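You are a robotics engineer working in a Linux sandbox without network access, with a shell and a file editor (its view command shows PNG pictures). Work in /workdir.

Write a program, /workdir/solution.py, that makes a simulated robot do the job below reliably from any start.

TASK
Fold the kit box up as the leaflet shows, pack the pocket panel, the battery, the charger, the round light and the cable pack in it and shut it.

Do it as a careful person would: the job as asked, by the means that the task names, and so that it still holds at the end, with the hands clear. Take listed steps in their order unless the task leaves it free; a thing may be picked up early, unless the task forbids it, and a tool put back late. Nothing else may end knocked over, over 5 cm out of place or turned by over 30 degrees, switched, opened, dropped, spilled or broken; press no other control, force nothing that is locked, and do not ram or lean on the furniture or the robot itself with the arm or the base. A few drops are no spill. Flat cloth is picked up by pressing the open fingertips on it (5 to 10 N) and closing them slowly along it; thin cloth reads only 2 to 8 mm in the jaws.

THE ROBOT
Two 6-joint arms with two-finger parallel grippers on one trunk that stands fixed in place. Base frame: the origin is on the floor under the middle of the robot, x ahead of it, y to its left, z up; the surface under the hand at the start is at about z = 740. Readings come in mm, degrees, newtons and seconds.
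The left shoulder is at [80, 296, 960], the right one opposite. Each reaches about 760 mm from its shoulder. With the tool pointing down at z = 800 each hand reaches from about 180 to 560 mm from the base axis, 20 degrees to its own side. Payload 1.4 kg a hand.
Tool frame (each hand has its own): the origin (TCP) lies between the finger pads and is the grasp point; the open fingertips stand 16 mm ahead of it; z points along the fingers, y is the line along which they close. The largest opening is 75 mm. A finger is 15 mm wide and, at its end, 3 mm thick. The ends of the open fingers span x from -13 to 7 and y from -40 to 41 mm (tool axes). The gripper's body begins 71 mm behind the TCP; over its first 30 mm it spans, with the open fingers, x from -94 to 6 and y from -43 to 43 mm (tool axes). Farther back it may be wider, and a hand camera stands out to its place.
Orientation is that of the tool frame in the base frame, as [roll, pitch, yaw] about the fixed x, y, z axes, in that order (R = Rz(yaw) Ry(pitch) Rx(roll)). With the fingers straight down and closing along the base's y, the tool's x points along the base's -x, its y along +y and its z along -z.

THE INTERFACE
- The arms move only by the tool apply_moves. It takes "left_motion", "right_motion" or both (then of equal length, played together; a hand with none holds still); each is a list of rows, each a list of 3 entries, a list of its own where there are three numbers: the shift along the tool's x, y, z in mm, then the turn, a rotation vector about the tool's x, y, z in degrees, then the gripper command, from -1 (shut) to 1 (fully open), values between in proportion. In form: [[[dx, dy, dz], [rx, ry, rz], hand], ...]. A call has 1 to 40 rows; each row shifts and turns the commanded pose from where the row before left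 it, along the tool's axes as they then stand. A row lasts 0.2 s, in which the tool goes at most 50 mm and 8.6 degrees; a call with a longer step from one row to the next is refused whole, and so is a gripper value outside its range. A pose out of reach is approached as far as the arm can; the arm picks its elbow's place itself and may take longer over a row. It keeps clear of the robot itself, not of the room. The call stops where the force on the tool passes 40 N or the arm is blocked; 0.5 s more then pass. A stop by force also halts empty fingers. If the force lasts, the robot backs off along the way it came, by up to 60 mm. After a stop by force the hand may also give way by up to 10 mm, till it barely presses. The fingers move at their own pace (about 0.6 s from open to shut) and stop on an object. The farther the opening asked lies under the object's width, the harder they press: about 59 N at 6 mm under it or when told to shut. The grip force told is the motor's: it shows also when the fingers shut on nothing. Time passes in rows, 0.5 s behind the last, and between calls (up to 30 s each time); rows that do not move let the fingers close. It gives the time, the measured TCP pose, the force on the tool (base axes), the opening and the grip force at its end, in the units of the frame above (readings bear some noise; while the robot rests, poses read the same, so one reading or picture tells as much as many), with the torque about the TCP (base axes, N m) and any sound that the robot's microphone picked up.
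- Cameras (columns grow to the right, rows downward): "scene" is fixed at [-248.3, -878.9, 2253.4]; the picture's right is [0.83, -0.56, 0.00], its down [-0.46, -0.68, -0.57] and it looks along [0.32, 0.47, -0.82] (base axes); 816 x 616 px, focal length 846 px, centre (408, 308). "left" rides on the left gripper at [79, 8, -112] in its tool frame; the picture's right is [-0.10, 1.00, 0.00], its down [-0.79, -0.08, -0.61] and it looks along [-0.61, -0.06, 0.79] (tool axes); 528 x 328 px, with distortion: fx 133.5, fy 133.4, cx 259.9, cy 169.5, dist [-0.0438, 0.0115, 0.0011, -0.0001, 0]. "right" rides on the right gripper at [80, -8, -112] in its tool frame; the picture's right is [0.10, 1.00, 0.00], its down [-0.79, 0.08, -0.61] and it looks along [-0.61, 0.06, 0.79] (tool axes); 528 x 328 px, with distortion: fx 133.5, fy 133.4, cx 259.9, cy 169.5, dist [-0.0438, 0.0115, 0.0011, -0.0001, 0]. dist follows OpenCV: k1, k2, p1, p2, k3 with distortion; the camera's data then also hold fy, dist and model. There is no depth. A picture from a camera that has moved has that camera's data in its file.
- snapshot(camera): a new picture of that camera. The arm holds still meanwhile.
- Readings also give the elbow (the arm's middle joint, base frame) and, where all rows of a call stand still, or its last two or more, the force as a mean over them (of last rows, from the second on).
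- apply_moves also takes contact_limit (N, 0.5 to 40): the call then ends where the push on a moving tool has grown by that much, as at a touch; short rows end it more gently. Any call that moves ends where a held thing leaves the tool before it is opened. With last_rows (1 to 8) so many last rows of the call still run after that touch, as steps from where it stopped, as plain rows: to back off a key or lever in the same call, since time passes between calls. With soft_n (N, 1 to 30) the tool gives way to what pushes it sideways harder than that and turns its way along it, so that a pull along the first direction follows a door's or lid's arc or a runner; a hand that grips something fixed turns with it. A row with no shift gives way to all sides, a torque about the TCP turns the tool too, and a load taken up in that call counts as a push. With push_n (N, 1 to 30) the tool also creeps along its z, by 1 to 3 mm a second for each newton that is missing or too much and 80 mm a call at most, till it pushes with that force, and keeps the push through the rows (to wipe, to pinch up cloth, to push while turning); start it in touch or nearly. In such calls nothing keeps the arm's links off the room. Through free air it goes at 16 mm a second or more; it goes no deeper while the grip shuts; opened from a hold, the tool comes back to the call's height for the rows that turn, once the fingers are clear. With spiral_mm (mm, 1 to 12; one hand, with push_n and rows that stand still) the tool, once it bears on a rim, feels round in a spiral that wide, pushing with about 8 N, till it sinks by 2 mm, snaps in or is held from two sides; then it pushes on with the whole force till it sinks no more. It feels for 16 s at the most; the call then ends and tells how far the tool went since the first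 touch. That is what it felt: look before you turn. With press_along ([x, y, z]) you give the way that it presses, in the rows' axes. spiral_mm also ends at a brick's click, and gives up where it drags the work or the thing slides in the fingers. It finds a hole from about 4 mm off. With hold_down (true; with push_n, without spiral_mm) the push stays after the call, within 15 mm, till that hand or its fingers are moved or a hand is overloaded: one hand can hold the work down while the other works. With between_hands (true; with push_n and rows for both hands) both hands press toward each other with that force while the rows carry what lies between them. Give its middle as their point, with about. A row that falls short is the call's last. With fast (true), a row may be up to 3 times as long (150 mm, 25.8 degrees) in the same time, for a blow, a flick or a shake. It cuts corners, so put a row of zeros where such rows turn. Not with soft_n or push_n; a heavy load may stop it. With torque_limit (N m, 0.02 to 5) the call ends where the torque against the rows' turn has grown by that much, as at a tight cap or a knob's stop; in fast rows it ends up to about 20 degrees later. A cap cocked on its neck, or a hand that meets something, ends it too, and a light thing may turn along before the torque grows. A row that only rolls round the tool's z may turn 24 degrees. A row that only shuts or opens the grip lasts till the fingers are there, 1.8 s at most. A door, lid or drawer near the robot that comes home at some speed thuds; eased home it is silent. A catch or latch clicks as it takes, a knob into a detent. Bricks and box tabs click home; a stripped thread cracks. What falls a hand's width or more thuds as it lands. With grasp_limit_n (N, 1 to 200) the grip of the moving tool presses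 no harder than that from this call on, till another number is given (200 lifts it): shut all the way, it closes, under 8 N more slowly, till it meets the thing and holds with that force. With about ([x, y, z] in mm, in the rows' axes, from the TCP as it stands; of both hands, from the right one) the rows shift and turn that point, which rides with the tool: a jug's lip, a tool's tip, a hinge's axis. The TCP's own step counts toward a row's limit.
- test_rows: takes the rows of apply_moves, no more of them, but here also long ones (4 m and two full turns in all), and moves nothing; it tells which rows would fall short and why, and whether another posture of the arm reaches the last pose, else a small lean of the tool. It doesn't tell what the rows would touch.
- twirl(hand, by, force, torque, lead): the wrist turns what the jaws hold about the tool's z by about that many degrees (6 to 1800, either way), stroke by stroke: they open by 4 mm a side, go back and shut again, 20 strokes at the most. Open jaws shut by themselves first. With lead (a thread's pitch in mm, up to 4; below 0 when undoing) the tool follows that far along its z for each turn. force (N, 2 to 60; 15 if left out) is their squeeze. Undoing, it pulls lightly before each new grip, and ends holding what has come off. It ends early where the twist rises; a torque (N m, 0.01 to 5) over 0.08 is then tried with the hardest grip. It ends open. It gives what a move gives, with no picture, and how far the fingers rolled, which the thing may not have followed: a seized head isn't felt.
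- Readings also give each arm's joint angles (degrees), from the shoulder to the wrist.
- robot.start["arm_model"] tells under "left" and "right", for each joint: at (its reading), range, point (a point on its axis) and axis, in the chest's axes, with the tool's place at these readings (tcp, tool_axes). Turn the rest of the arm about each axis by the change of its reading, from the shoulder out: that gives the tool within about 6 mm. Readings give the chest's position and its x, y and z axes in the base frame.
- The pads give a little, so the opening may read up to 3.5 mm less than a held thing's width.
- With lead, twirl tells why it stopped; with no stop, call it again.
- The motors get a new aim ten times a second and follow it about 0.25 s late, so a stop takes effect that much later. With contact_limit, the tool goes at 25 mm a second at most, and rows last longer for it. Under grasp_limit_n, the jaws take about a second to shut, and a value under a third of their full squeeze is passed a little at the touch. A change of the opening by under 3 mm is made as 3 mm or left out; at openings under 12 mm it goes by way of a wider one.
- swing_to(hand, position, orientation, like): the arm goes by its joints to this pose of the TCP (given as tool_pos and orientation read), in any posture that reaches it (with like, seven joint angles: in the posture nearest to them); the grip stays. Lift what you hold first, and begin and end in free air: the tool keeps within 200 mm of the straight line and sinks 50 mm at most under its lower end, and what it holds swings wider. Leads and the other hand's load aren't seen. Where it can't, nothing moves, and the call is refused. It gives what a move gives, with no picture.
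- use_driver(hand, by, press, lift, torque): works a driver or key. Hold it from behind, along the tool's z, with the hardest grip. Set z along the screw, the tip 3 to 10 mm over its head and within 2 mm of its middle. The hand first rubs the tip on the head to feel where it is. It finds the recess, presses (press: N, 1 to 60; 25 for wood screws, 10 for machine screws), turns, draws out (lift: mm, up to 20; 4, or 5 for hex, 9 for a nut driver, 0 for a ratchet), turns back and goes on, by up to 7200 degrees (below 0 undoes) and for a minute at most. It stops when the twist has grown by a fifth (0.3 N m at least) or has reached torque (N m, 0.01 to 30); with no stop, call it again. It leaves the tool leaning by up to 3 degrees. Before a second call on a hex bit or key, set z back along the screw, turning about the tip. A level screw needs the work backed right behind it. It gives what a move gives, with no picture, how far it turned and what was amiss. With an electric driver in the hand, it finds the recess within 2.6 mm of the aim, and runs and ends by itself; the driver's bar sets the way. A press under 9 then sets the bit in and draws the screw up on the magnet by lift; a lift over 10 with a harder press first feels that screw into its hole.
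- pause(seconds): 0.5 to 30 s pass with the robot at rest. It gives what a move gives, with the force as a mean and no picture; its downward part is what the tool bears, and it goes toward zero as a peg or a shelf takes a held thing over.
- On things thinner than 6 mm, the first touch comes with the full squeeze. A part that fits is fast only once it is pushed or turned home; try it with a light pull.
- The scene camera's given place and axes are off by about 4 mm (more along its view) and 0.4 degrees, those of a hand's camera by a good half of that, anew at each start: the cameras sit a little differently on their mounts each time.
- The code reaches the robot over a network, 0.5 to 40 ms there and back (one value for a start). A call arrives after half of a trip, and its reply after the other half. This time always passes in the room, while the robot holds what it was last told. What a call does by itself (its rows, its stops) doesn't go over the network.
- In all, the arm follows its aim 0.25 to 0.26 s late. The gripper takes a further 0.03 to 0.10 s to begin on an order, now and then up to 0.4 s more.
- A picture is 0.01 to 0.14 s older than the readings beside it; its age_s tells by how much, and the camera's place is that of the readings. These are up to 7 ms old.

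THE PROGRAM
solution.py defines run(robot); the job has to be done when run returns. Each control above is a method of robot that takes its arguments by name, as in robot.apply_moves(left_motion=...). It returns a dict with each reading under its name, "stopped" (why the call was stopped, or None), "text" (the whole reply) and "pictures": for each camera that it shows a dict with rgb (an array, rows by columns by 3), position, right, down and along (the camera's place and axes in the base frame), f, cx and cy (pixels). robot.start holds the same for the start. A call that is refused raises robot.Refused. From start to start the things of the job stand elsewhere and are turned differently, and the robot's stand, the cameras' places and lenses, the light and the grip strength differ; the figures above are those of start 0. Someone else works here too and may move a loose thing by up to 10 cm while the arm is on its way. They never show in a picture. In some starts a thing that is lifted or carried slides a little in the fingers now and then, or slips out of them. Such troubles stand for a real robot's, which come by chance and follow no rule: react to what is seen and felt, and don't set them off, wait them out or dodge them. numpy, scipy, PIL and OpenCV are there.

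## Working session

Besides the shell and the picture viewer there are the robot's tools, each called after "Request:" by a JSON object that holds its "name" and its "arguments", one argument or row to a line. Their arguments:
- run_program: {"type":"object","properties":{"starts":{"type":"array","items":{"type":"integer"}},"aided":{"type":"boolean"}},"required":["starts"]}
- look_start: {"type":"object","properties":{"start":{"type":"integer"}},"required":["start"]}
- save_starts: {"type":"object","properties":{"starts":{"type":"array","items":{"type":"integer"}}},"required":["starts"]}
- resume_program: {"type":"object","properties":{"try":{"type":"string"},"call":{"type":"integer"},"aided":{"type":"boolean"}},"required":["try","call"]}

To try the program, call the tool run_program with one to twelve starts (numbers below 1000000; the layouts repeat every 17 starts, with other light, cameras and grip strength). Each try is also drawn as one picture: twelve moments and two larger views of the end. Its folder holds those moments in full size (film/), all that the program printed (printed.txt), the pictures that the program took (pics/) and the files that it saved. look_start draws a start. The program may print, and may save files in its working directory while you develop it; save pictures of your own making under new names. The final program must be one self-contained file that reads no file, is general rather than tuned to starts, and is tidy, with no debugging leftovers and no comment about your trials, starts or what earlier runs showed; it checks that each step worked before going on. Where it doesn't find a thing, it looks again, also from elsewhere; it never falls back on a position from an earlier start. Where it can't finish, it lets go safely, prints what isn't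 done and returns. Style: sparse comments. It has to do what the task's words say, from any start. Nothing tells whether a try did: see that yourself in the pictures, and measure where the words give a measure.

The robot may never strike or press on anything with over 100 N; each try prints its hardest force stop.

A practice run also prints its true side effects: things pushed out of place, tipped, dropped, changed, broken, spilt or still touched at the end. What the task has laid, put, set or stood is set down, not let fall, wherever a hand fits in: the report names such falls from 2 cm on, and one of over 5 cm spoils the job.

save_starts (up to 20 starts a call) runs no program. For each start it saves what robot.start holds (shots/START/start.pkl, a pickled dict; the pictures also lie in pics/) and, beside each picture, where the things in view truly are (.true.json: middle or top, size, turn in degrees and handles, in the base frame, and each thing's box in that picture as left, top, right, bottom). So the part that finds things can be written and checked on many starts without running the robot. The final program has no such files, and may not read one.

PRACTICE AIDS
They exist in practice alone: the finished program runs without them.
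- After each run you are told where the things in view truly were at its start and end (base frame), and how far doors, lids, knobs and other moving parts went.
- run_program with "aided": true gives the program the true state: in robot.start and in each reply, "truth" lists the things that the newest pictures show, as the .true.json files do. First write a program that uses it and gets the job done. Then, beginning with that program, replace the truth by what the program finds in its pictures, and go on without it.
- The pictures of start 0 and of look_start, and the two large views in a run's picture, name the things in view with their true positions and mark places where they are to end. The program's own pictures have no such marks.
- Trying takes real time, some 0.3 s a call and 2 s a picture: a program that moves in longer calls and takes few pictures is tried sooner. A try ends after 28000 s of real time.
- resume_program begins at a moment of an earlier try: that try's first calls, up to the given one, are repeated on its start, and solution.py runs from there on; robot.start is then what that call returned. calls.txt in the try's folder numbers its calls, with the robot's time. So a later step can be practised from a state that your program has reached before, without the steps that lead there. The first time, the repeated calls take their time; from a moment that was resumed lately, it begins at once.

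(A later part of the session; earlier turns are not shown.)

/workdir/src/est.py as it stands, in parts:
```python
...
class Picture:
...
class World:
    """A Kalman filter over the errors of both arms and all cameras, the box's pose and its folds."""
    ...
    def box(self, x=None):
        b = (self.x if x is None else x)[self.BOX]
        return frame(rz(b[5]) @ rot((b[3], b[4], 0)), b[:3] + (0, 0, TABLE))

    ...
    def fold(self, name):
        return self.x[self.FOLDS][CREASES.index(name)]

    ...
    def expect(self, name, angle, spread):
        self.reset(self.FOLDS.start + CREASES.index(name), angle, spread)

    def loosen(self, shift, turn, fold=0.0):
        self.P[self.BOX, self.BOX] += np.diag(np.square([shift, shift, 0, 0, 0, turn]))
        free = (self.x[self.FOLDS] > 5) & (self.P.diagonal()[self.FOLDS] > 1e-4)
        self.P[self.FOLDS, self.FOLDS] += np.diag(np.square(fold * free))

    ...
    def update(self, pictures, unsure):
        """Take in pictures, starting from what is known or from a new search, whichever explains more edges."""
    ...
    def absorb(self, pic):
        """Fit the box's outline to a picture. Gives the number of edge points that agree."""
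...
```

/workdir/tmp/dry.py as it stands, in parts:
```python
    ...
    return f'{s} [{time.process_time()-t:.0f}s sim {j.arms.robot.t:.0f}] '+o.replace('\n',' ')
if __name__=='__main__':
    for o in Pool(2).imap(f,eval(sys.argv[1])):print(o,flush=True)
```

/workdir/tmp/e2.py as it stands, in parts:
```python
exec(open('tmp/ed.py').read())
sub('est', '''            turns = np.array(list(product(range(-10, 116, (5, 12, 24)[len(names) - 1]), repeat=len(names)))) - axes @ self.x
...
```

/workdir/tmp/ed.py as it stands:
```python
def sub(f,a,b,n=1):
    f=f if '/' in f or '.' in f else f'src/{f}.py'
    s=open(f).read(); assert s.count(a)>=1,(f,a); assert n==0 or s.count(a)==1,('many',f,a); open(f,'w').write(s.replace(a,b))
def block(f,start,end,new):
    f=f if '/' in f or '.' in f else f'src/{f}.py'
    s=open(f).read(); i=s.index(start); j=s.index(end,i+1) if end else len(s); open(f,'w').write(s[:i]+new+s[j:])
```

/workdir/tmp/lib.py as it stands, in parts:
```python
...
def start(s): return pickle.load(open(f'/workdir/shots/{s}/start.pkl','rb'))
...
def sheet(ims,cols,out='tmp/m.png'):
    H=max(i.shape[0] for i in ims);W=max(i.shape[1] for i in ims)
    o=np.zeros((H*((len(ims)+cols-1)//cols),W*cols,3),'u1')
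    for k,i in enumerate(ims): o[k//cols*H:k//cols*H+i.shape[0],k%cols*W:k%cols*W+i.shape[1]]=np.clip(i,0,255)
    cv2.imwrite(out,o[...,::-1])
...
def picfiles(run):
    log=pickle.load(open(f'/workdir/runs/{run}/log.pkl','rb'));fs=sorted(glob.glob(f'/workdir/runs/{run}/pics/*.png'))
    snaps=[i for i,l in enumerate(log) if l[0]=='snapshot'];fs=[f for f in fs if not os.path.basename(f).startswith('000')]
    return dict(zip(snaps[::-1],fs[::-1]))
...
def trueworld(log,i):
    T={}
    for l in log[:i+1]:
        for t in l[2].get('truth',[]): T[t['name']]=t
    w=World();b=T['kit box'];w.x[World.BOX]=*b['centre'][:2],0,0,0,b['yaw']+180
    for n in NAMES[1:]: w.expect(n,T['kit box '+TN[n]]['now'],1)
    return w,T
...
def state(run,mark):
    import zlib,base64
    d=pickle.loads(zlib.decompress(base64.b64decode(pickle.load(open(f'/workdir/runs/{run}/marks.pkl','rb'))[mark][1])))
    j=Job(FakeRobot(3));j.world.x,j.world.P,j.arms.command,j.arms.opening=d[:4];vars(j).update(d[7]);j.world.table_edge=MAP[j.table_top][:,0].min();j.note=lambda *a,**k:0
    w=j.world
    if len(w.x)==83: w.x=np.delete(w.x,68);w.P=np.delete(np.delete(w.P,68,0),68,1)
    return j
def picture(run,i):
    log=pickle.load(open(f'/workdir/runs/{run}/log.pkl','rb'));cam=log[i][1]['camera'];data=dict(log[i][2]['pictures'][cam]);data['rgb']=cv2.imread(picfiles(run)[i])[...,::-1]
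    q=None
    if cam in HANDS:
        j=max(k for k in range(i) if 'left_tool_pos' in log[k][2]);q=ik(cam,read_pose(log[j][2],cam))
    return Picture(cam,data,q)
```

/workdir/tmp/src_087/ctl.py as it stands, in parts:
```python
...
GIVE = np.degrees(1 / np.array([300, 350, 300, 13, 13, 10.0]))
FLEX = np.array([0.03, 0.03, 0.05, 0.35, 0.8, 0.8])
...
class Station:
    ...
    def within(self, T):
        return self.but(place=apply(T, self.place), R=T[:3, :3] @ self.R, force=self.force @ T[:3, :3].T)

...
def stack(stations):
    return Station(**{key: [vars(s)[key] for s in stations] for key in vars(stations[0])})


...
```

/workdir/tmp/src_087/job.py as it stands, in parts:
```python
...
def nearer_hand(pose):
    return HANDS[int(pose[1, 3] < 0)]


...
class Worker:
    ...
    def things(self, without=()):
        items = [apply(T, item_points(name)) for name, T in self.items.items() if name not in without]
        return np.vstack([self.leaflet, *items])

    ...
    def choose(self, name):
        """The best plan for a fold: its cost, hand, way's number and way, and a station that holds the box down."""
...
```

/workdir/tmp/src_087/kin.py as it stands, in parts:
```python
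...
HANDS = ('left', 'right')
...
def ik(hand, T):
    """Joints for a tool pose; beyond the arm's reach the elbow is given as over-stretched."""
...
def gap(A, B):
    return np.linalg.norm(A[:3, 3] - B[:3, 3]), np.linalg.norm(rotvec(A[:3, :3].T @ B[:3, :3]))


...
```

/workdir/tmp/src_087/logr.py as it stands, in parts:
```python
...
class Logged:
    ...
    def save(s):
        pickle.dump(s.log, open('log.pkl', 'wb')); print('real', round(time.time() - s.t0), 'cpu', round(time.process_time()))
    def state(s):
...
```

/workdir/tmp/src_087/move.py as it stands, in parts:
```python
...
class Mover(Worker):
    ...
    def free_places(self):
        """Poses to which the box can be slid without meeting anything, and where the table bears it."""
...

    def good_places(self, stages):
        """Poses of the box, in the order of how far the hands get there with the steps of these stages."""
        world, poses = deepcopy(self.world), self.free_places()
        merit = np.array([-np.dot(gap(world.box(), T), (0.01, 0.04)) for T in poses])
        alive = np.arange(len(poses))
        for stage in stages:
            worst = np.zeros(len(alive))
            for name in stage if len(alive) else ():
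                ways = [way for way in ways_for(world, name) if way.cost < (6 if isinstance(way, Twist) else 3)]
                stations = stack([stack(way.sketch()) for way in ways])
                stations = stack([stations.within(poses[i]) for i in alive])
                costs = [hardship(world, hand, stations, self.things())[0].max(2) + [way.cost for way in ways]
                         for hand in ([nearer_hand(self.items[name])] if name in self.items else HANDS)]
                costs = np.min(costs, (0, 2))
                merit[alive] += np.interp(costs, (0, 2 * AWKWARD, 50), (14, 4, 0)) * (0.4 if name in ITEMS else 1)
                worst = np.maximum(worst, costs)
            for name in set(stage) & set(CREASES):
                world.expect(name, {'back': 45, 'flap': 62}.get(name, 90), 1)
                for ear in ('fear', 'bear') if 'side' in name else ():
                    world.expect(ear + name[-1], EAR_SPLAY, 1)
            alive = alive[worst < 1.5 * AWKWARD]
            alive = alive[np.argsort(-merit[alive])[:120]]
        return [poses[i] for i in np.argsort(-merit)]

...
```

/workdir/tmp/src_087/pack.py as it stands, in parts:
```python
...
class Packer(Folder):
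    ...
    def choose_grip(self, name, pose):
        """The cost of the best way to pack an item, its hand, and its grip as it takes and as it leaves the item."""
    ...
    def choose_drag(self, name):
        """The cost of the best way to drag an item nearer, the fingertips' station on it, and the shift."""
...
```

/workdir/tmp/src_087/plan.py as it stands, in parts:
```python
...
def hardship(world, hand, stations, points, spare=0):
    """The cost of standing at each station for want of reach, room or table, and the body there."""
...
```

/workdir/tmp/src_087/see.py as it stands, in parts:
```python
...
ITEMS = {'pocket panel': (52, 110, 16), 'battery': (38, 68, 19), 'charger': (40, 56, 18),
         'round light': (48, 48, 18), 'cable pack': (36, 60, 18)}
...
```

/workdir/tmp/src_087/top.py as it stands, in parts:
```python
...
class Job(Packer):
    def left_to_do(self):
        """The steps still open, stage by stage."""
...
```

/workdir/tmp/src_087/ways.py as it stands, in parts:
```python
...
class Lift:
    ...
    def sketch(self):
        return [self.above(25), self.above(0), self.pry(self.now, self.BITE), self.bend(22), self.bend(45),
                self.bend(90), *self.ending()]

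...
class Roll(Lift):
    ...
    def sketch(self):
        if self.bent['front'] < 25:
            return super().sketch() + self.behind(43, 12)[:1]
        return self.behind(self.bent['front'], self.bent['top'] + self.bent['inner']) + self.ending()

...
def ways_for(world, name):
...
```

View /workdir/tmp/m.png

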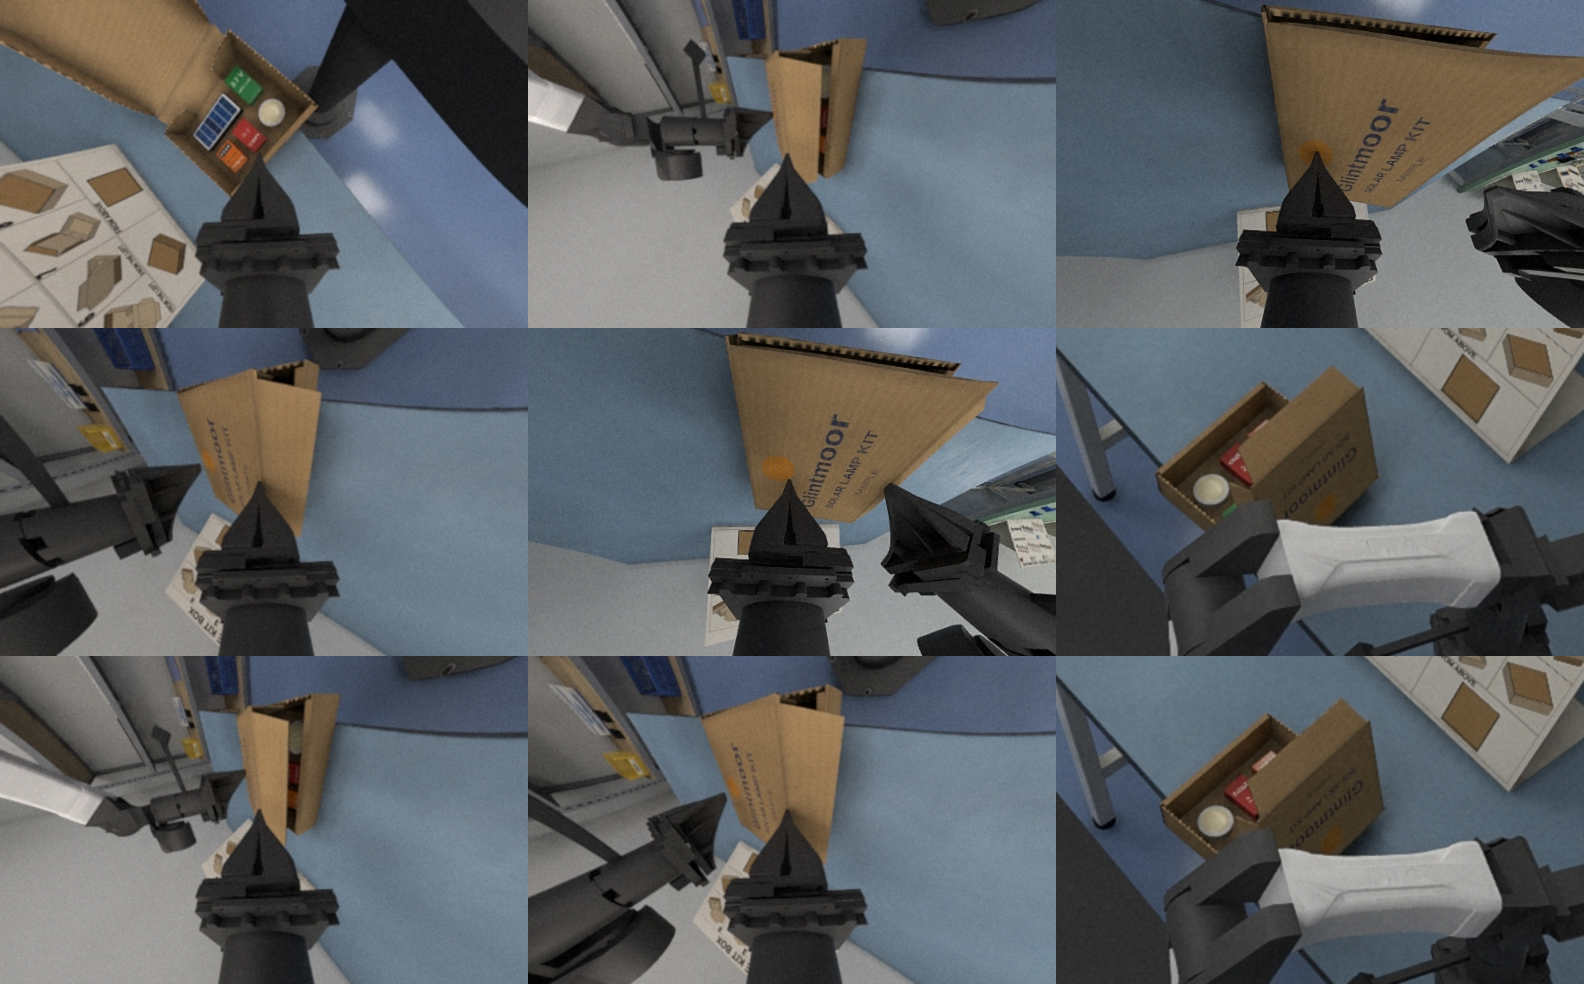

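```bash
cd /workdir; cat > tmp/peek.py <<'EOF'
def run(robot):
    r = robot.start
    print({k: v for k, v in r.items() if any(w in k for w in ('tool_pos', 'orient', 'ft_force'))})
    T = {}
    for c in ('left', 'right', 'scene'):
        for t in robot.snapshot(camera=c).get('truth', []): T[t['name']] = t
    print([(n[8:], t.get('now', (t['centre'], t.get('yaw'), t.get('tilt')))) for n, t in T.items() if 'kit' in n and ('lid' in n or 'back wall' in n or 'now' not in t)])
EOF
cp tmp/peek.py solution.py
```

```text
(no output)
```

Request:
{"name": "resume_program", "arguments": {
  "try": "087_start205",
  "call": 351,
  "aided": true
}}

```text
start 205: the program crashed; ended at 1030 s after 3 calls; force stops 0; side effects: kb box lid is still touched; picture: runs/088_start205/film.png
truly, at the start (base frame, mm): kit box middle [459.0, 45.0, 741.0], turned 162.0 degrees; pocket panel middle [685.0, -296.0, 748.0], turned -27.0 degrees; kit box inside top [459.0, 43.0, 743.0], turned 162.0 degrees; battery middle [478.0, -503.0, 749.0], turned 75.0 degrees; charger middle [672.0, 298.0, 749.0], turned 32.0 degrees; round light middle [517.0, 392.0, 749.0], turned 165.0 degrees; cable pack middle [565.0, 468.0, 749.0], turned 86.0 degrees; kit box right front ear middle [375.0, 197.0, 741.0], turned to -0.0 degrees (shut 90.0, open 0.0); kit box right side middle [338.0, 85.0, 741.0], turned to 0.0 degrees (shut 90.0, open 0.0); kit box lid flap middle [352.0, -278.0, 741.0], turned to 0.0 degrees (shut 90.0, open 0.0); kit box right back ear middle [301.0, -26.0, 741.0], turned to 0.0 degrees (shut 90.0, open 0.0); kit box front wall middle [497.0, 157.0, 741.0], turned to -0.0 degrees (shut 90.0, open 0.0); kit box wall top middle [506.0, 186.0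, 741.0], turned to -0.0 degrees (shut 90.0, open 0.0); kit box inner wall middle [515.0, 213.0, 741.0], turned to -0.0 degrees (shut 90.0, open 0.0); kit box lid middle [386.0, -175.0, 741.0], turned to -0.0 degrees (shut 90.0, open 0.0); kit box right lid wing middle [274.0, -141.0, 741.0], turned to 0.0 degrees (shut 90.0, open 0.0)
truly, at the end (base frame, mm): kit box middle [381.0, -16.0, 741.0], turned -173.0 degrees; kit box lid flap middle [369.0, 75.0, 799.0], turned to 61.4 degrees (shut 90.0, open 0.0); kit box wall top middle [370.0, 71.0, 795.0], turned to 85.4 degrees (shut 90.0, open 0.0); kit box lid middle [382.0, -23.0, 806.0], turned to 83.7 degrees (shut 90.0, open 0.0); kit box front wall middle [369.0, 75.0, 768.0], turned to 89.5 degrees (shut 90.0, open 0.0); kit box inner wall middle [370.0, 68.0, 769.0], turned to 93.8 degrees (shut 90.0, open 0.0); kit box back wall middle [393.0, -108.0, 768.0], turned to 88.8 degrees (shut 90.0, open 0.0); kit box right front ear middle [298.0, 62.0, 768.0], turned to 89.6 degrees (shut 90.0, open 0.0); kit box right back ear middle [321.0, -113.0, 768.0], turned to 89.5 degrees (shut 90.0, open 0.0); kit box right lid wing middle [286.0, -30.0, 786.0], turned to 91.9 degrees (shut 90.0, open 0.0); kit box right side middle [280.0, -30.0, 768.0], turned to 89.6 degrees (shut 90.0, open 0.0); kit box left side middle [482.0, -3.0, 768.0], turned to 89.0 degrees (shut 90.0, open 0.0); leaflet middle [767.0, -6.0, 873.0], turned -92.0 degrees
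truly, parts that move: kit box right front ear turns from 90 (shut) to 0 (open) degrees: -0 at the start, -33 to 149.6 on the way, 89.6 at the end; kit box right side turns from 90 (shut) to 0 (open) degrees: 0 at the start, 0 to 148 on the way, 89.6 at the end; kit box lid flap turns from 90 (shut) to 0 (open) degrees: 0 at the start, -15.3 to 115.1 on the way, 61.4 at the end; kit box right back ear turns from 90 (shut) to 0 (open) degrees: 0 at the start, -32.9 to 159.6 on the way, 89.5 at the end; kit box front wall turns from 90 (shut) to 0 (open) degrees: -0 at the start, -0 to 90.5 on the way, 89.5 at the end; kit box wall top turns from 90 (shut) to 0 (open) degrees: -0 at the start, -0 to 98 on the way, 85.4 at the end; kit box inner wall turns from 90 (shut) to 0 (open) degrees: -0 at the start, -0 to 110.4 on the way, 93.8 at the end; kit box lid turns from 90 (shut) to 0 (open) degrees: -0 at the start, -0 to 83.7 on the way, 83.7 at the end
{'left_tool_pos': [361.9, 75.7, 829.1], 'left_orientation': [-122.7, 2.3, -171.8], 'left_ft_force': [-0.1, 0.3, 1.7], 'right_tool_pos': [384.8, -70.2, 816.6], 'right_orientation': [169.2, 11.8, -173.9], 'right_ft_force': [0.1, -1.1, 5.0]}
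Traceback (most recent call last):
  File "solution.py", line 7, in run
    print([(n[8:], t.get('now', (t['centre'], t.get('yaw'), t.get('tilt')))) for n, t in T.items() if 'kit' in n and ('lid' in n or 'back wall' in n or 'now' not in t)])
                                 ~^^^^^^^^^^
KeyError: 'centre'
```

```bash
cd /workdir; cat > tmp/peek.py <<'EOF'
def run(robot):
    r = robot.start
    print({k: v for k, v in r.items() if any(w in k for w in ('tool_pos', 'orient', 'ft_force'))})
    for c in ('left', 'right', 'scene'): robot.snapshot(camera=c)
EOF
cp tmp/peek.py solution.py
```

```text
(no output)
```

Request:
{"name": "resume_program", "arguments": {
  "try": "087_start205",
  "call": 350,
  "aided": true
}}

```text
start 205: the program ran to its end; ended at 1026 s after 3 calls; force stops 0; side effects: kb box lid is still touched; picture: runs/089_start205/film.png
truly, at the start (base frame, mm): kit box middle [459.0, 45.0, 741.0], turned 162.0 degrees; pocket panel middle [685.0, -296.0, 748.0], turned -27.0 degrees; kit box inside top [459.0, 43.0, 743.0], turned 162.0 degrees; battery middle [478.0, -503.0, 749.0], turned 75.0 degrees; charger middle [672.0, 298.0, 749.0], turned 32.0 degrees; round light middle [517.0, 392.0, 749.0], turned 165.0 degrees; cable pack middle [565.0, 468.0, 749.0], turned 86.0 degrees; kit box right front ear middle [375.0, 197.0, 741.0], turned to -0.0 degrees (shut 90.0, open 0.0); kit box right side middle [338.0, 85.0, 741.0], turned to 0.0 degrees (shut 90.0, open 0.0); kit box lid flap middle [352.0, -278.0, 741.0], turned to 0.0 degrees (shut 90.0, open 0.0); kit box right back ear middle [301.0, -26.0, 741.0], turned to 0.0 degrees (shut 90.0, open 0.0); kit box front wall middle [497.0, 157.0, 741.0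], turned to -0.0 degrees (shut 90.0, open 0.0); kit box wall top middle [506.0, 186.0, 741.0], turned to -0.0 degrees (shut 90.0, open 0.0); kit box inner wall middle [515.0, 213.0, 741.0], turned to -0.0 degrees (shut 90.0, open 0.0); kit box lid middle [386.0, -175.0, 741.0], turned to -0.0 degrees (shut 90.0, open 0.0); kit box right lid wing middle [274.0, -141.0, 741.0], turned to 0.0 degrees (shut 90.0, open 0.0)
truly, at the end (base frame, mm): kit box middle [380.0, -13.0, 741.0], turned -172.0 degrees; charger middle [432.0, 28.0, 752.0], turned 6.0 degrees; round light middle [319.0, 17.0, 752.0], turned -172.0 degrees; cable pack middle [378.0, 20.0, 752.0], turned 8.0 degrees; kit box lid flap middle [369.0, 71.0, 846.0], turned to 67.4 degrees (shut 90.0, open 0.0); kit box lid middle [382.0, -24.0, 828.0], turned to 66.7 degrees (shut 90.0, open 0.0); kit box back wall middle [392.0, -103.0, 768.0], turned to 90.6 degrees (shut 90.0, open 0.0); kit box wall top middle [369.0, 75.0, 795.0], turned to 85.4 degrees (shut 90.0, open 0.0); kit box right back ear middle [320.0, -107.0, 768.0], turned to 94.7 degrees (shut 90.0, open 0.0); kit box inner wall middle [369.0, 71.0, 769.0], turned to 93.8 degrees (shut 90.0, open 0.0); kit box front wall middle [368.0, 78.0, 768.0], turned to 89.5 degrees (shut 90.0, open 0.0); kit box right lid wing middle [285.0, -25.0, 810.0], turned to 92.4 degrees (shut 90.0, open 0.0); kit box right front ear middle [297.0, 65.0, 768.0], turned to 89.6 degrees (shut 90.0, open 0.0); kit box right side middle [280.0, -26.0, 768.0], turned to 89.6 degrees (shut 90.0, open 0.0); kit box left side middle [481.0, 1.0, 768.0], turned to 89.0 degrees (shut 90.0, open 0.0); leaflet middle [767.0, -6.0, 873.0], turned -92.0 degrees
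truly, parts that move: kit box right front ear turns from 90 (shut) to 0 (open) degrees: -0 at the start, -33 to 149.6 on the way, 89.6 at the end; kit box right side turns from 90 (shut) to 0 (open) degrees: 0 at the start, 0 to 148 on the way, 89.6 at the end; kit box lid flap turns from 90 (shut) to 0 (open) degrees: 0 at the start, -15.3 to 115.1 on the way, 67.4 at the end; kit box right back ear turns from 90 (shut) to 0 (open) degrees: 0 at the start, -32.9 to 159.6 on the way, 94.7 at the end; kit box front wall turns from 90 (shut) to 0 (open) degrees: -0 at the start, -0 to 90.5 on the way, 89.5 at the end; kit box wall top turns from 90 (shut) to 0 (open) degrees: -0 at the start, -0 to 98 on the way, 85.4 at the end; kit box inner wall turns from 90 (shut) to 0 (open) degrees: -0 at the start, -0 to 110.4 on the way, 93.8 at the end; kit box lid turns from 90 (shut) to 0 (open) degrees: -0 at the start, -0 to 66.7 on the way, 66.7 at the end
{'left_tool_pos': [361.9, 75.8, 876.0], 'left_orientation': [-123.7, 2.3, -171.5], 'left_ft_force': [1.5, 0.4, 0.5], 'right_tool_pos': [384.6, -75.4, 825.3], 'right_orientation': [163.2, 11.6, -176.0], 'right_ft_force': [-0.2, -2.8, 3.4]}
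```

```bash
cd /workdir; ls runs/089_start205/pics runs/088_start205/pics; python3 - <<'EOF'
exec(open('tmp/lib.py').read())
ims=[]
for r in ('089','088'):
    fs=sorted(glob.glob(f'runs/{r}_start205/pics/*.png'))[-3:]
    for f in fs:
        im=cv2.imread(f)[...,::-1]
        ims.append(cv2.resize(im[280:444,290:554],(528,328)) if 'scene' in f else im)
sheet(ims,3)
EOF
```

```text
runs/088_start205/pics:
399_left.json
399_left.png
400_right.json
400_right.png
401_scene.json
401_scene.png

runs/089_start205/pics:
398_left.json
398_left.png
399_right.json
399_right.png
400_scene.json
400_scene.png
```

View /workdir/tmp/m.png

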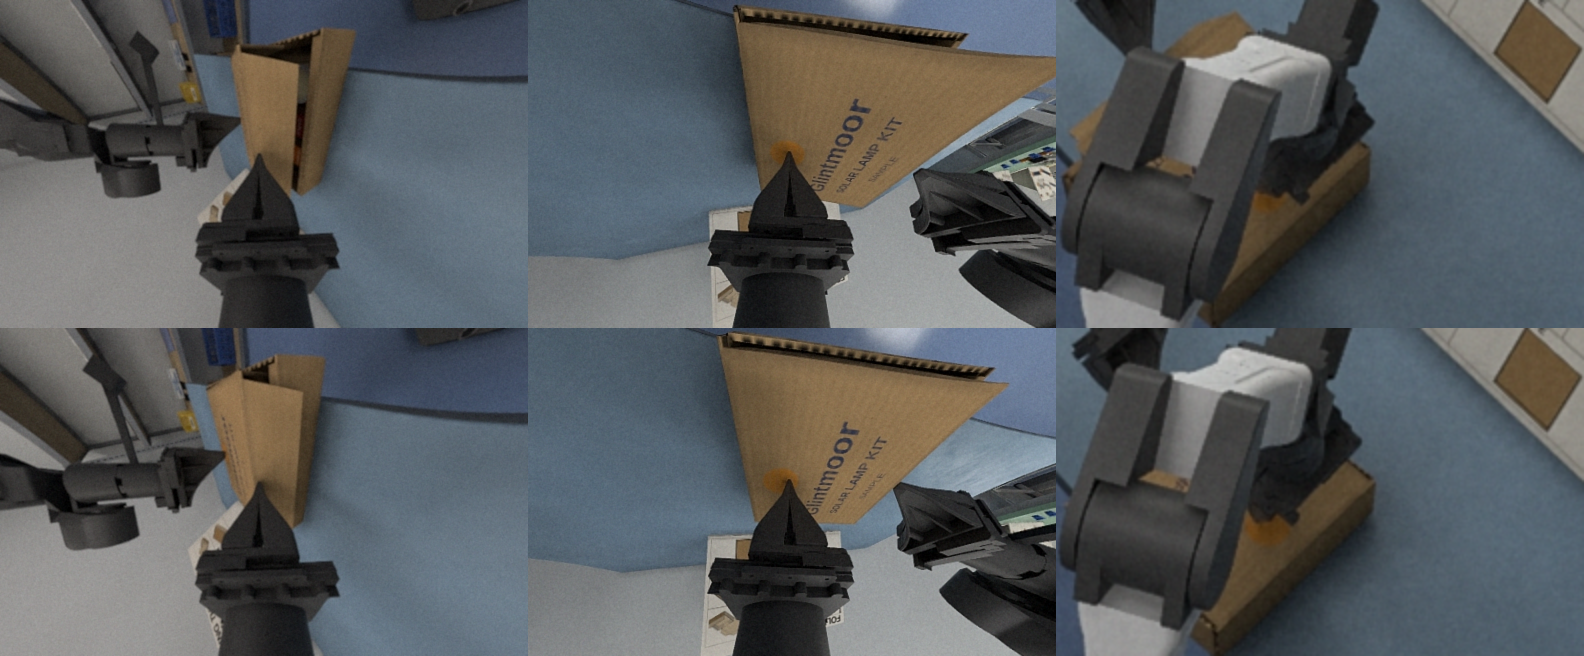

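```bash
cd /workdir; ls runs | tail -22 | tr '\n' ' '; cat > tmp/mem.py <<'EOF'
exec(open('tmp/lib.py').read())
import tracemalloc, resource
tracemalloc.start()
def m(tag,f):
    tracemalloc.reset_peak();t=time.time();r=f();print(tag,round(tracemalloc.get_traced_memory()[1]/1e6),'MB',round(time.time()-t,1),'s');return r
for mark in ('cal','front','wing+','battery'):
    j=state('084_start132',mark); j.laid=set(); st=j.left_to_do()
    print(mark,len(j.free_places()),st[0])
    m(' places',lambda:j.good_places(st))
    if st[0][0] in ITEMS:
        n=st[0][0]; j.hand='left'
        m(' grip',lambda:j.choose_grip(n,j.items[n])); m(' drag',lambda:j.choose_drag(n))
    else: m(' choose',lambda:j.choose(st[0][0]))
print(resource.getrusage(resource.RUSAGE_SELF).ru_maxrss/1e3)
EOF
python3 tmp/mem.py
```

```text
083_start128 083_start85 084_start128 084_start130 084_start131 084_start132 084_start134 084_start135 085_start132 086_start132 087_start200 087_start201 087_start202 087_start203 087_start204 087_start205 087_start206 087_start207 087_start208 087_start209 088_start205 089_start205 cal 214 ['side+', 'side-']
 places 66 MB 13.4 s
 choose 4 MB 0.3 s
front 445 ['lip']
 places 78 MB 9.2 s
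 choose 51 MB 1.1 s
wing+ 587 ['wing-']
 places 137 MB 16.0 s
 choose 46 MB 2.3 s
battery 587 ['charger', 'round light', 'cable pack']
 places 449 MB 37.8 s
 grip 3 MB 0.1 s
 drag 8 MB 10.0 s
557.848
```

```bash
cd /workdir; cat > tmp/e3.py <<'EOF'
exec(open('tmp/ed.py').read())
block('move', '    def good_places(self, stages):', '                merit[alive] +=', '''    def costs_at(self, world, name, poses):
        """What the easiest way to do a step costs at each of these poses of the box."""
        ways = [way for way in ways_for(world, name) if way.cost < (6 if isinstance(way, Twist) else 3)]
        sketches, costs = stack([stack(way.sketch()) for way in ways]), []
        hands = [nearer_hand(self.items[name])] if name in self.items else HANDS
        for first in range(0, len(poses), 25):
            stations = stack([sketches.within(T) for T in poses[first:first + 25]])
            hard = np.max([hardship(world, hand, stations, self.things())[0] for hand in hands], 3)
            costs.append((hard + [way.cost for way in ways]).min((0, 2)))
        return np.concatenate(costs)

    def good_places(self, stages):
        """Poses of the box, in the order of how far the hands get there with the steps of these stages."""
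        world, poses = deepcopy(self.world), self.free_places()
        merit = np.array([-np.dot(gap(world.box(), T), (0.01, 0.04)) for T in poses])
        alive = np.arange(len(poses))
        for stage in stages:
            worst = np.zeros(len(alive))
            for name in stage if len(alive) else ():
                costs = self.costs_at(world, name, [poses[i] for i in alive])
''')
sub('logr', "'cpu', round(time.process_time()))", "'cpu', round(time.process_time()), 'MB', __import__('resource').getrusage(0).ru_maxrss // 1000)")
EOF
python3 tmp/e3.py; sed -n '/def good_places/,/def relocate/p' src/move.py; python3 tmp/mem.py; python3 mk.py exp/all.py; for r in runs/07[79]_start* runs/084_start*; do echo $r; grep -A12 "PLAN lid" $r/out.txt | grep -E " 50 | look | tucked" | sed -n '2,4p' | sed -E 's/(front|top|inner|side.|fear.|bear.|wing.)=[0-9~-]+ ?//g' | cut -c1-200; done
```

```text
    def good_places(self, stages):
        """Poses of the box, in the order of how far the hands get there with the steps of these stages."""
        world, poses = deepcopy(self.world), self.free_places()
        merit = np.array([-np.dot(gap(world.box(), T), (0.01, 0.04)) for T in poses])
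        alive = np.arange(len(poses))
        for stage in stages:
            worst = np.zeros(len(alive))
            for name in stage if len(alive) else ():
                costs = self.costs_at(world, name, [poses[i] for i in alive])
                merit[alive] += np.interp(costs, (0, 2 * AWKWARD, 50), (14, 4, 0)) * (0.4 if name in ITEMS else 1)
                worst = np.maximum(worst, costs)
            for name in set(stage) & set(CREASES):
                world.expect(name, {'back': 45, 'flap': 62}.get(name, 90), 1)
                for ear in ('fear', 'bear') if 'side' in name else ():
                    world.expect(ear + name[-1], EAR_SPLAY, 1)
            alive = alive[worst < 1.5 * AWKWARD]
            alive = alive[np.argsort(-merit[alive])[:120]]
        return [poses[i] for i in np.argsort(-merit)]

    def relocate(self, stages, cost_of, cost):
cal 214 ['side+', 'side-']
 places 11 MB 9.8 s
 choose 4 MB 0.3 s
front 445 ['lip']
 places 9 MB 7.3 s
 choose 51 MB 3.0 s
wing+ 587 ['wing-']
 places 18 MB 8.8 s
 choose 46 MB 2.4 s
battery 587 ['charger', 'round light', 'cable pack']
 places 22 MB 15.4 s
 grip 3 MB 0.1 s
 drag 8 MB 8.6 s
155.872
runs/077_start108
908s 50 [ 2.2  0.5 -0.3] #337 b339,-10,164 BW=91 l=49 F [-1.7  0.1  4.7] w0
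914s look [198, 127] #342 b339,-10,164 l=64 rbe=93 | est [334.9 -12.1 163. ] back=89~0 lid=66~0 flap=64~2 
921s tucked [-0.2  1.2 -0.6] [-0.6  2.2  0.3] #344 b340,-10,164 l=79 lf=95 F [-0.9 -1.   5.8] w0
runs/077_start78
867s 50 [-0.2  0.5  1.3] #325 b377,31,8 BW=91 l=45 F [ 1.1 -0.3  3.5] w0
872s look [202, 35] #330 b377,31,8 l=60 | est [378.4  33.3   8. ] back=89~1 lid=62~1 flap=70~1 
880s tucked [ 0.4 -0.7 -1.2] [-0.3  0.7  1.8] #332 b377,31,8 l=76 lf=96 F [-0.1 -1.   3.1] w0
runs/077_start82
849s 50 [-2.2  0.6 -0.5] #330 b362,15,16 BW=91 l=51 F [-3.4 -0.8  4.3] w0
855s look [165, 213] #335 b362,15,16 l=66 | est [361.   16.2  16.9] back=89~0 lid=68~0 flap=64~2 
862s tucked [ 0.5 -0.3 -0.4] [-2.3 -2.2 -1.2] #337 b362,15,16 BW=88 l=84 lf=93 rbe=92 F [ 0.6 -1.   4.8] w0
runs/077_start85
976s 50 [-2.2 -0.   0.1] #357 b381,9,17 BW=91 l=49 F [1.7 0.  4.4] w0
982s look [224, 163] #362 b381,9,17 l=64 | est [378.7   8.9  16.4] back=90~0 lid=62~0 flap=68~2 
989s tucked [0.5 0.5 0.3] [-2.   0.1  0. ] #364 b381,8,16 BW=87 l=83 lf=92 rbe=89 F [-1.1 -1.7  3.2] w0
runs/079_start120
947s 50 [ 1.5  0.4 -1.3] #352 b406,-27,0 BW=91 l=48 F [-3.1 -1.9  3.1] w0
952s look [262, 220] #357 b406,-27,0 l=63 | est [404.  -24.5   0.5] back=89~1 lid=64~1 flap=65~1 
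960s tucked [ 1.1 -0.7  2.1] [2.1 2.5 0.3] #359 b406,-28,0 BW=87 l=81 lf=92 F [1.8 0.4 4.4] w0
runs/079_start121
925s 50 [-2.4 -0.6 -0.3] #365 b366,11,16 BW=91 l=46 F [-0.2 -0.9  3.8] w0
930s look [224, 108] #370 b366,11,16 l=62 | est [362.3  11.1  16.2] back=88~1 lid=64~1 flap=71~2 
938s tucked [ 0.2  0.6 -0.6] [-1.8 -0.7  0.3] #372 b366,11,16 l=78 lf=95 F [-0.6 -1.3  5.4] w0
runs/079_start122
842s 50 [-2.1  2.  -0.1] #304 b393,8,8 BW=91 l=51 F [1.1 0.  4.7] w0
847s look [205, 150] #309 b393,8,8 l=65 | est [389.2  12.5   8.4] back=90~0 lid=62~0 flap=69~1 
855s tucked [-1.3 -2.  -1.5] [-1.7  0.5  0.2] #311 b395,4,7 BW=87 l=84 lf=92 rbe=89 F [ 0.8 -0.3  3.8] w0
runs/079_start123
933s 50 [ 2.4 -5.5 -4.3] #332 b370,106,14 BW=89 l=11 F [-1.1 -1.   1.4] w0
939s look [161, 99] #337 b369,113,13 BW=91 | est [373.6 107.5  13.3] back=89~2 lid=15~8 flap=68~1 
958s tucked [2.5 0.1 1.9] [ 4.   0.1 -4.7] #340 b359,155,15 l=13 F [ 0.5  0.3 -0.9] w0
runs/079_start124
1056s 50 [-0.3  1.4  0.4] #379 b363,28,0 BW=91 l=46 F [-2.8 -2.3  4.8] w0
1062s look [169, 94] #384 b363,28,0 l=62 | est [363.3  31.1   0.5] back=89~1 lid=64~1 flap=70~4 
1069s tucked [-0.3 -0.7 -1.2] [0.  1.2 0.2] #386 b363,28,0 l=77 lf=96 F [-1.7 -2.7  4.1] w0
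runs/079_start127
938s 50 [-0.7  0.5  0.6] #376 b367,2,3 BW=91 l=47 F [-0.4 -0.1  4.2] w0
944s look [202, 180] #381 b367,2,3 l=63 | est [368.    4.6   3. ] back=87~1 lid=66~1 flap=69~1 
951s tucked [-0.4 -0.8 -0.4] [-0.5 -1.6 -0.3] #383 b367,2,3 BW=88 l=79 lf=94 F [-2.  -3.3  3.7] w0
runs/084_start128
985s 50 [-2.   1.5 -0.3] #349 b366,20,16 BW=91 l=49 F [-2.8 -1.   4.7] w0
991s look [144, 129] #354 b366,20,16 l=64 | est [360.4  16.4  16.2] back=90~1 lid=65~1 flap=66~1 
998s tucked [1.4 1.  1.5] [-1.5 -1.7  0.3] #356 b366,20,16 BW=87 lbe=89 l=81 lf=93 F [1.1 0.7 5.4] w0
runs/084_start130
926s 50 [-2.7  1.2  0.6] #336 b380,11,17 BW=91 l=48 F [ 0.4 -3.7  8.5] w0
931s look [168, 167] #341 b380,11,16 l=66 lf=62 | est [377.    8.4  16.3] back=89~0 lid=64~1 flap=71~4 
939s tucked [ 1.4 -0.4 -0.7] [-1.8  0.1 -0. ] #343 b381,9,16 BW=87 lbe=89 l=84 lf=92 rbe=89 F [-1.8 -1.1  2.3] w0
runs/084_start131
977s 50 [-1.9  0.4  1.9] #341 b371,48,13 BW=91 l=48 F [-1.  -2.4  7.4] w0
983s look [154, 185] #346 b372,48,13 l=64 lf=63 | est [370.   48.9  13.5] back=89~1 lid=66~1 flap=70~2 
990s tucked [-1.2 -1.1 -1. ] [-1.7 -2.6  0.2] #348 b372,48,13 BW=87 lbe=90 l=82 lf=92 F [ 0.9 -2.   4.4] w0
runs/084_start132
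828s 50 [-1.6 -0.  -0.3] #309 b374,12,17 BW=91 iw=89 l=49 wt=90 F [-0.4 -0.9  6. ] w0
833s look [158, 143] #314 b374,12,17 l=65 | est [378.   10.6  16.6] back=89~1 lid=67~1 flap=66~2 
840s tucked [-0.  -0.2 -1.3] [-1.4 -1.9  0.7] #316 b374,12,17 BW=89 l=80 lf=95 F [-0.2 -2.4  5.6] w0
runs/084_start134
858s 50 [-1.4  0.8  1.1] #304 b366,8,16 BW=91 l=48 F [ 0.7 -3.3  9.8] w0
864s look [235, 169] #309 b366,8,16 l=66 lf=57 | est [363.9   8.5  16.6] back=90~0 lid=62~0 flap=68~1 
872s tucked [ 1.9 -1.8  3.1] [-1.5  1.3  4.9] #311 b369,2,15 BW=86 lbe=89 l=79 lf=86 F [-2.3 -3.8 14.7] w0
runs/084_start135
944s 50 [0.1 0.2 1.2] #339 b395,65,15 BW=91 l=44 F [ 0.9 -1.1  4.2] w0
949s look [205, 97] #344 b395,65,15 l=61 | est [393.3  63.3  14.6] back=89~1 lid=62~1 flap=69~1 
956s tucked [ 0.8 -1.8  0.4] [1.3 4.3 1.5] #346 b396,64,15 BW=86 l=80 lf=92 rbe=89 F [3.4 0.4 4.6] w0
```

```bash
cd /workdir; cat > tmp/lidlook.py <<'EOF'
exec(open('tmp/lib.py').read())
def cases():
    for r in sorted(glob.glob('runs/07[79]_start*')+glob.glob('runs/084_start*')):
        run=r[5:];t=open(r+'/out.txt').read();t=t[t.index('PLAN lid'):]
        ns=[int(n) for n in re.findall(r's look \[.*?\] #(\d+)',t)[:2]]
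        log=pickle.load(open(r+'/log.pkl','rb'));tw,_=trueworld(log,ns[1])
        if tw.fold('lid')<40: continue
        def pic(i):
            p=picture(run,i);k=max(k for k in range(i) if 'cmd' in log[k][2])
            p.q=p.q-FLEX/GIVE*(ik(p.camera,log[k][2]['cmd'][p.camera])-p.q);return p
        j=state(run,'cable pack');w=j.world
        w.update([picture(run,ns[0]-1),picture(run,ns[0])],[])
        yield run,w,tw,[pic(ns[1]-1),pic(ns[1])]
if __name__=='__main__':
    C=list(cases());pickle.dump([(r,w.x,w.P,tw.x,[vars(p) for p in P]) for r,w,tw,P in C],open('tmp/lidcases.pkl','wb'))
EOF
python3 tmp/lidlook.py >/dev/null; cat > tmp/lid2.py <<'EOF'
exec(open('tmp/lib.py').read())
def load():
    for r,x,P,tx,ps in pickle.load(open('tmp/lidcases.pkl','rb')):
        w=World();w.x,w.P=x,P;tw=World();tw.x=tx;pics=[]
        for d in ps: p=Picture.__new__(Picture);vars(p).update(d);pics.append(p)
        yield r,w,tw,pics
def err(w,tw): return np.array([w.fold('back')+w.fold('lid')-tw.fold('back')-tw.fold('lid'),w.fold('flap')-tw.fold('flap')])
if __name__=='__main__':
  for r,w,tw,pics in load():
    out=[]
    for back,sb,lid,sl,sf,sh,tu in ((89,2,63,5,0,4,1),(90.5,.5,63.5,3,4,2,.5)):
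        v=deepcopy(w);v.expect('back',back,sb);v.expect('lid',lid,sl);v.loosen(sh,tu)
        if sf: v.expect('flap',v.fold('flap'),sf)
        o=[]
        for p in pics: o+=[v.absorb(p),err(v,tw)]
        out+=o+['|']
    print(r[-3:],round(tw.fold('lid')),round(tw.fold('flap')),round(w.fold('flap')),*out)
EOF
python3 tmp/lid2.py
```

```text
108 64 67 64 161 [-0.1 -2.8] 131 [-0.1 -2.7] | 142 [-0.  -2.9] 127 [-0.1 -3. ] |
t78 60 68 70 202 [0.3 2. ] 35 [0.2 2. ] | 203 [0.1 1.2] 39 [0.1 1.2] |
t82 66 68 64 165 [ 0.9 -2.8] 213 [ 0.6 -3.5] | 161 [0.6 0.4] 203 [ 0.4 -1.5] |
t85 64 68 68 224 [-2.8  0.2] 164 [-2.6  0.2] | 163 [-0.1  0.1] 200 [-0.1  0. ] |
120 63 66 65 262 [-1.8 -1.6] 220 [-1.3 -1.8] | 166 [-0.8 -1.1] 191 [-0.6 -1.6] |
121 62 67 71 224 [0.2 3.6] 108 [0.2 3.7] | 225 [-0.1  3.1] 79 [-0.1  3.1] |
122 65 67 69 177 [0.4 1.9] 249 [0.1 1.9] | 176 [0.1 1.6] 250 [0.  0.7] |
124 62 67 70 169 [0.2 3.5] 95 [0.2 3.3] | 167 [0.  3.5] 99 [0.1 3.2] |
127 63 67 69 203 [-1.3  1.2] 180 [-0.9  1.2] | 150 [-0.   0.9] 92 [0.  0.5] |
128 64 67 66 149 [ 0.7 -0.9] 129 [ 0.3 -0.7] | 145 [0.2 0.3] 134 [0.1 0.1] |
130 66 62 72 167 [-3.6  9.3] 167 [-3.7  9.3] | 174 [0.4 9.5] 208 [0.4 9.2] |
131 64 63 70 155 [0.  6.4] 184 [0.  6.4] | 161 [-0.2  4.2] 189 [-0.1  3.5] |
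132 65 67 64 159 [ 0.4 -1.8] 142 [ 0.1 -1.4] | 156 [ 0.  -0.9] 149 [ 0.1 -1.7] |
134 66 57 68 235 [-3.6 10.9] 169 [-3.5 10.9] | 158 [ 0.1 10.7] 226 [ 0.1 10.5] |
135 61 67 70 206 [-0.4  2.1] 96 [-0.4  2.1] | 200 [-0.6  1.6] 49 [-0.6  1.5] |
```

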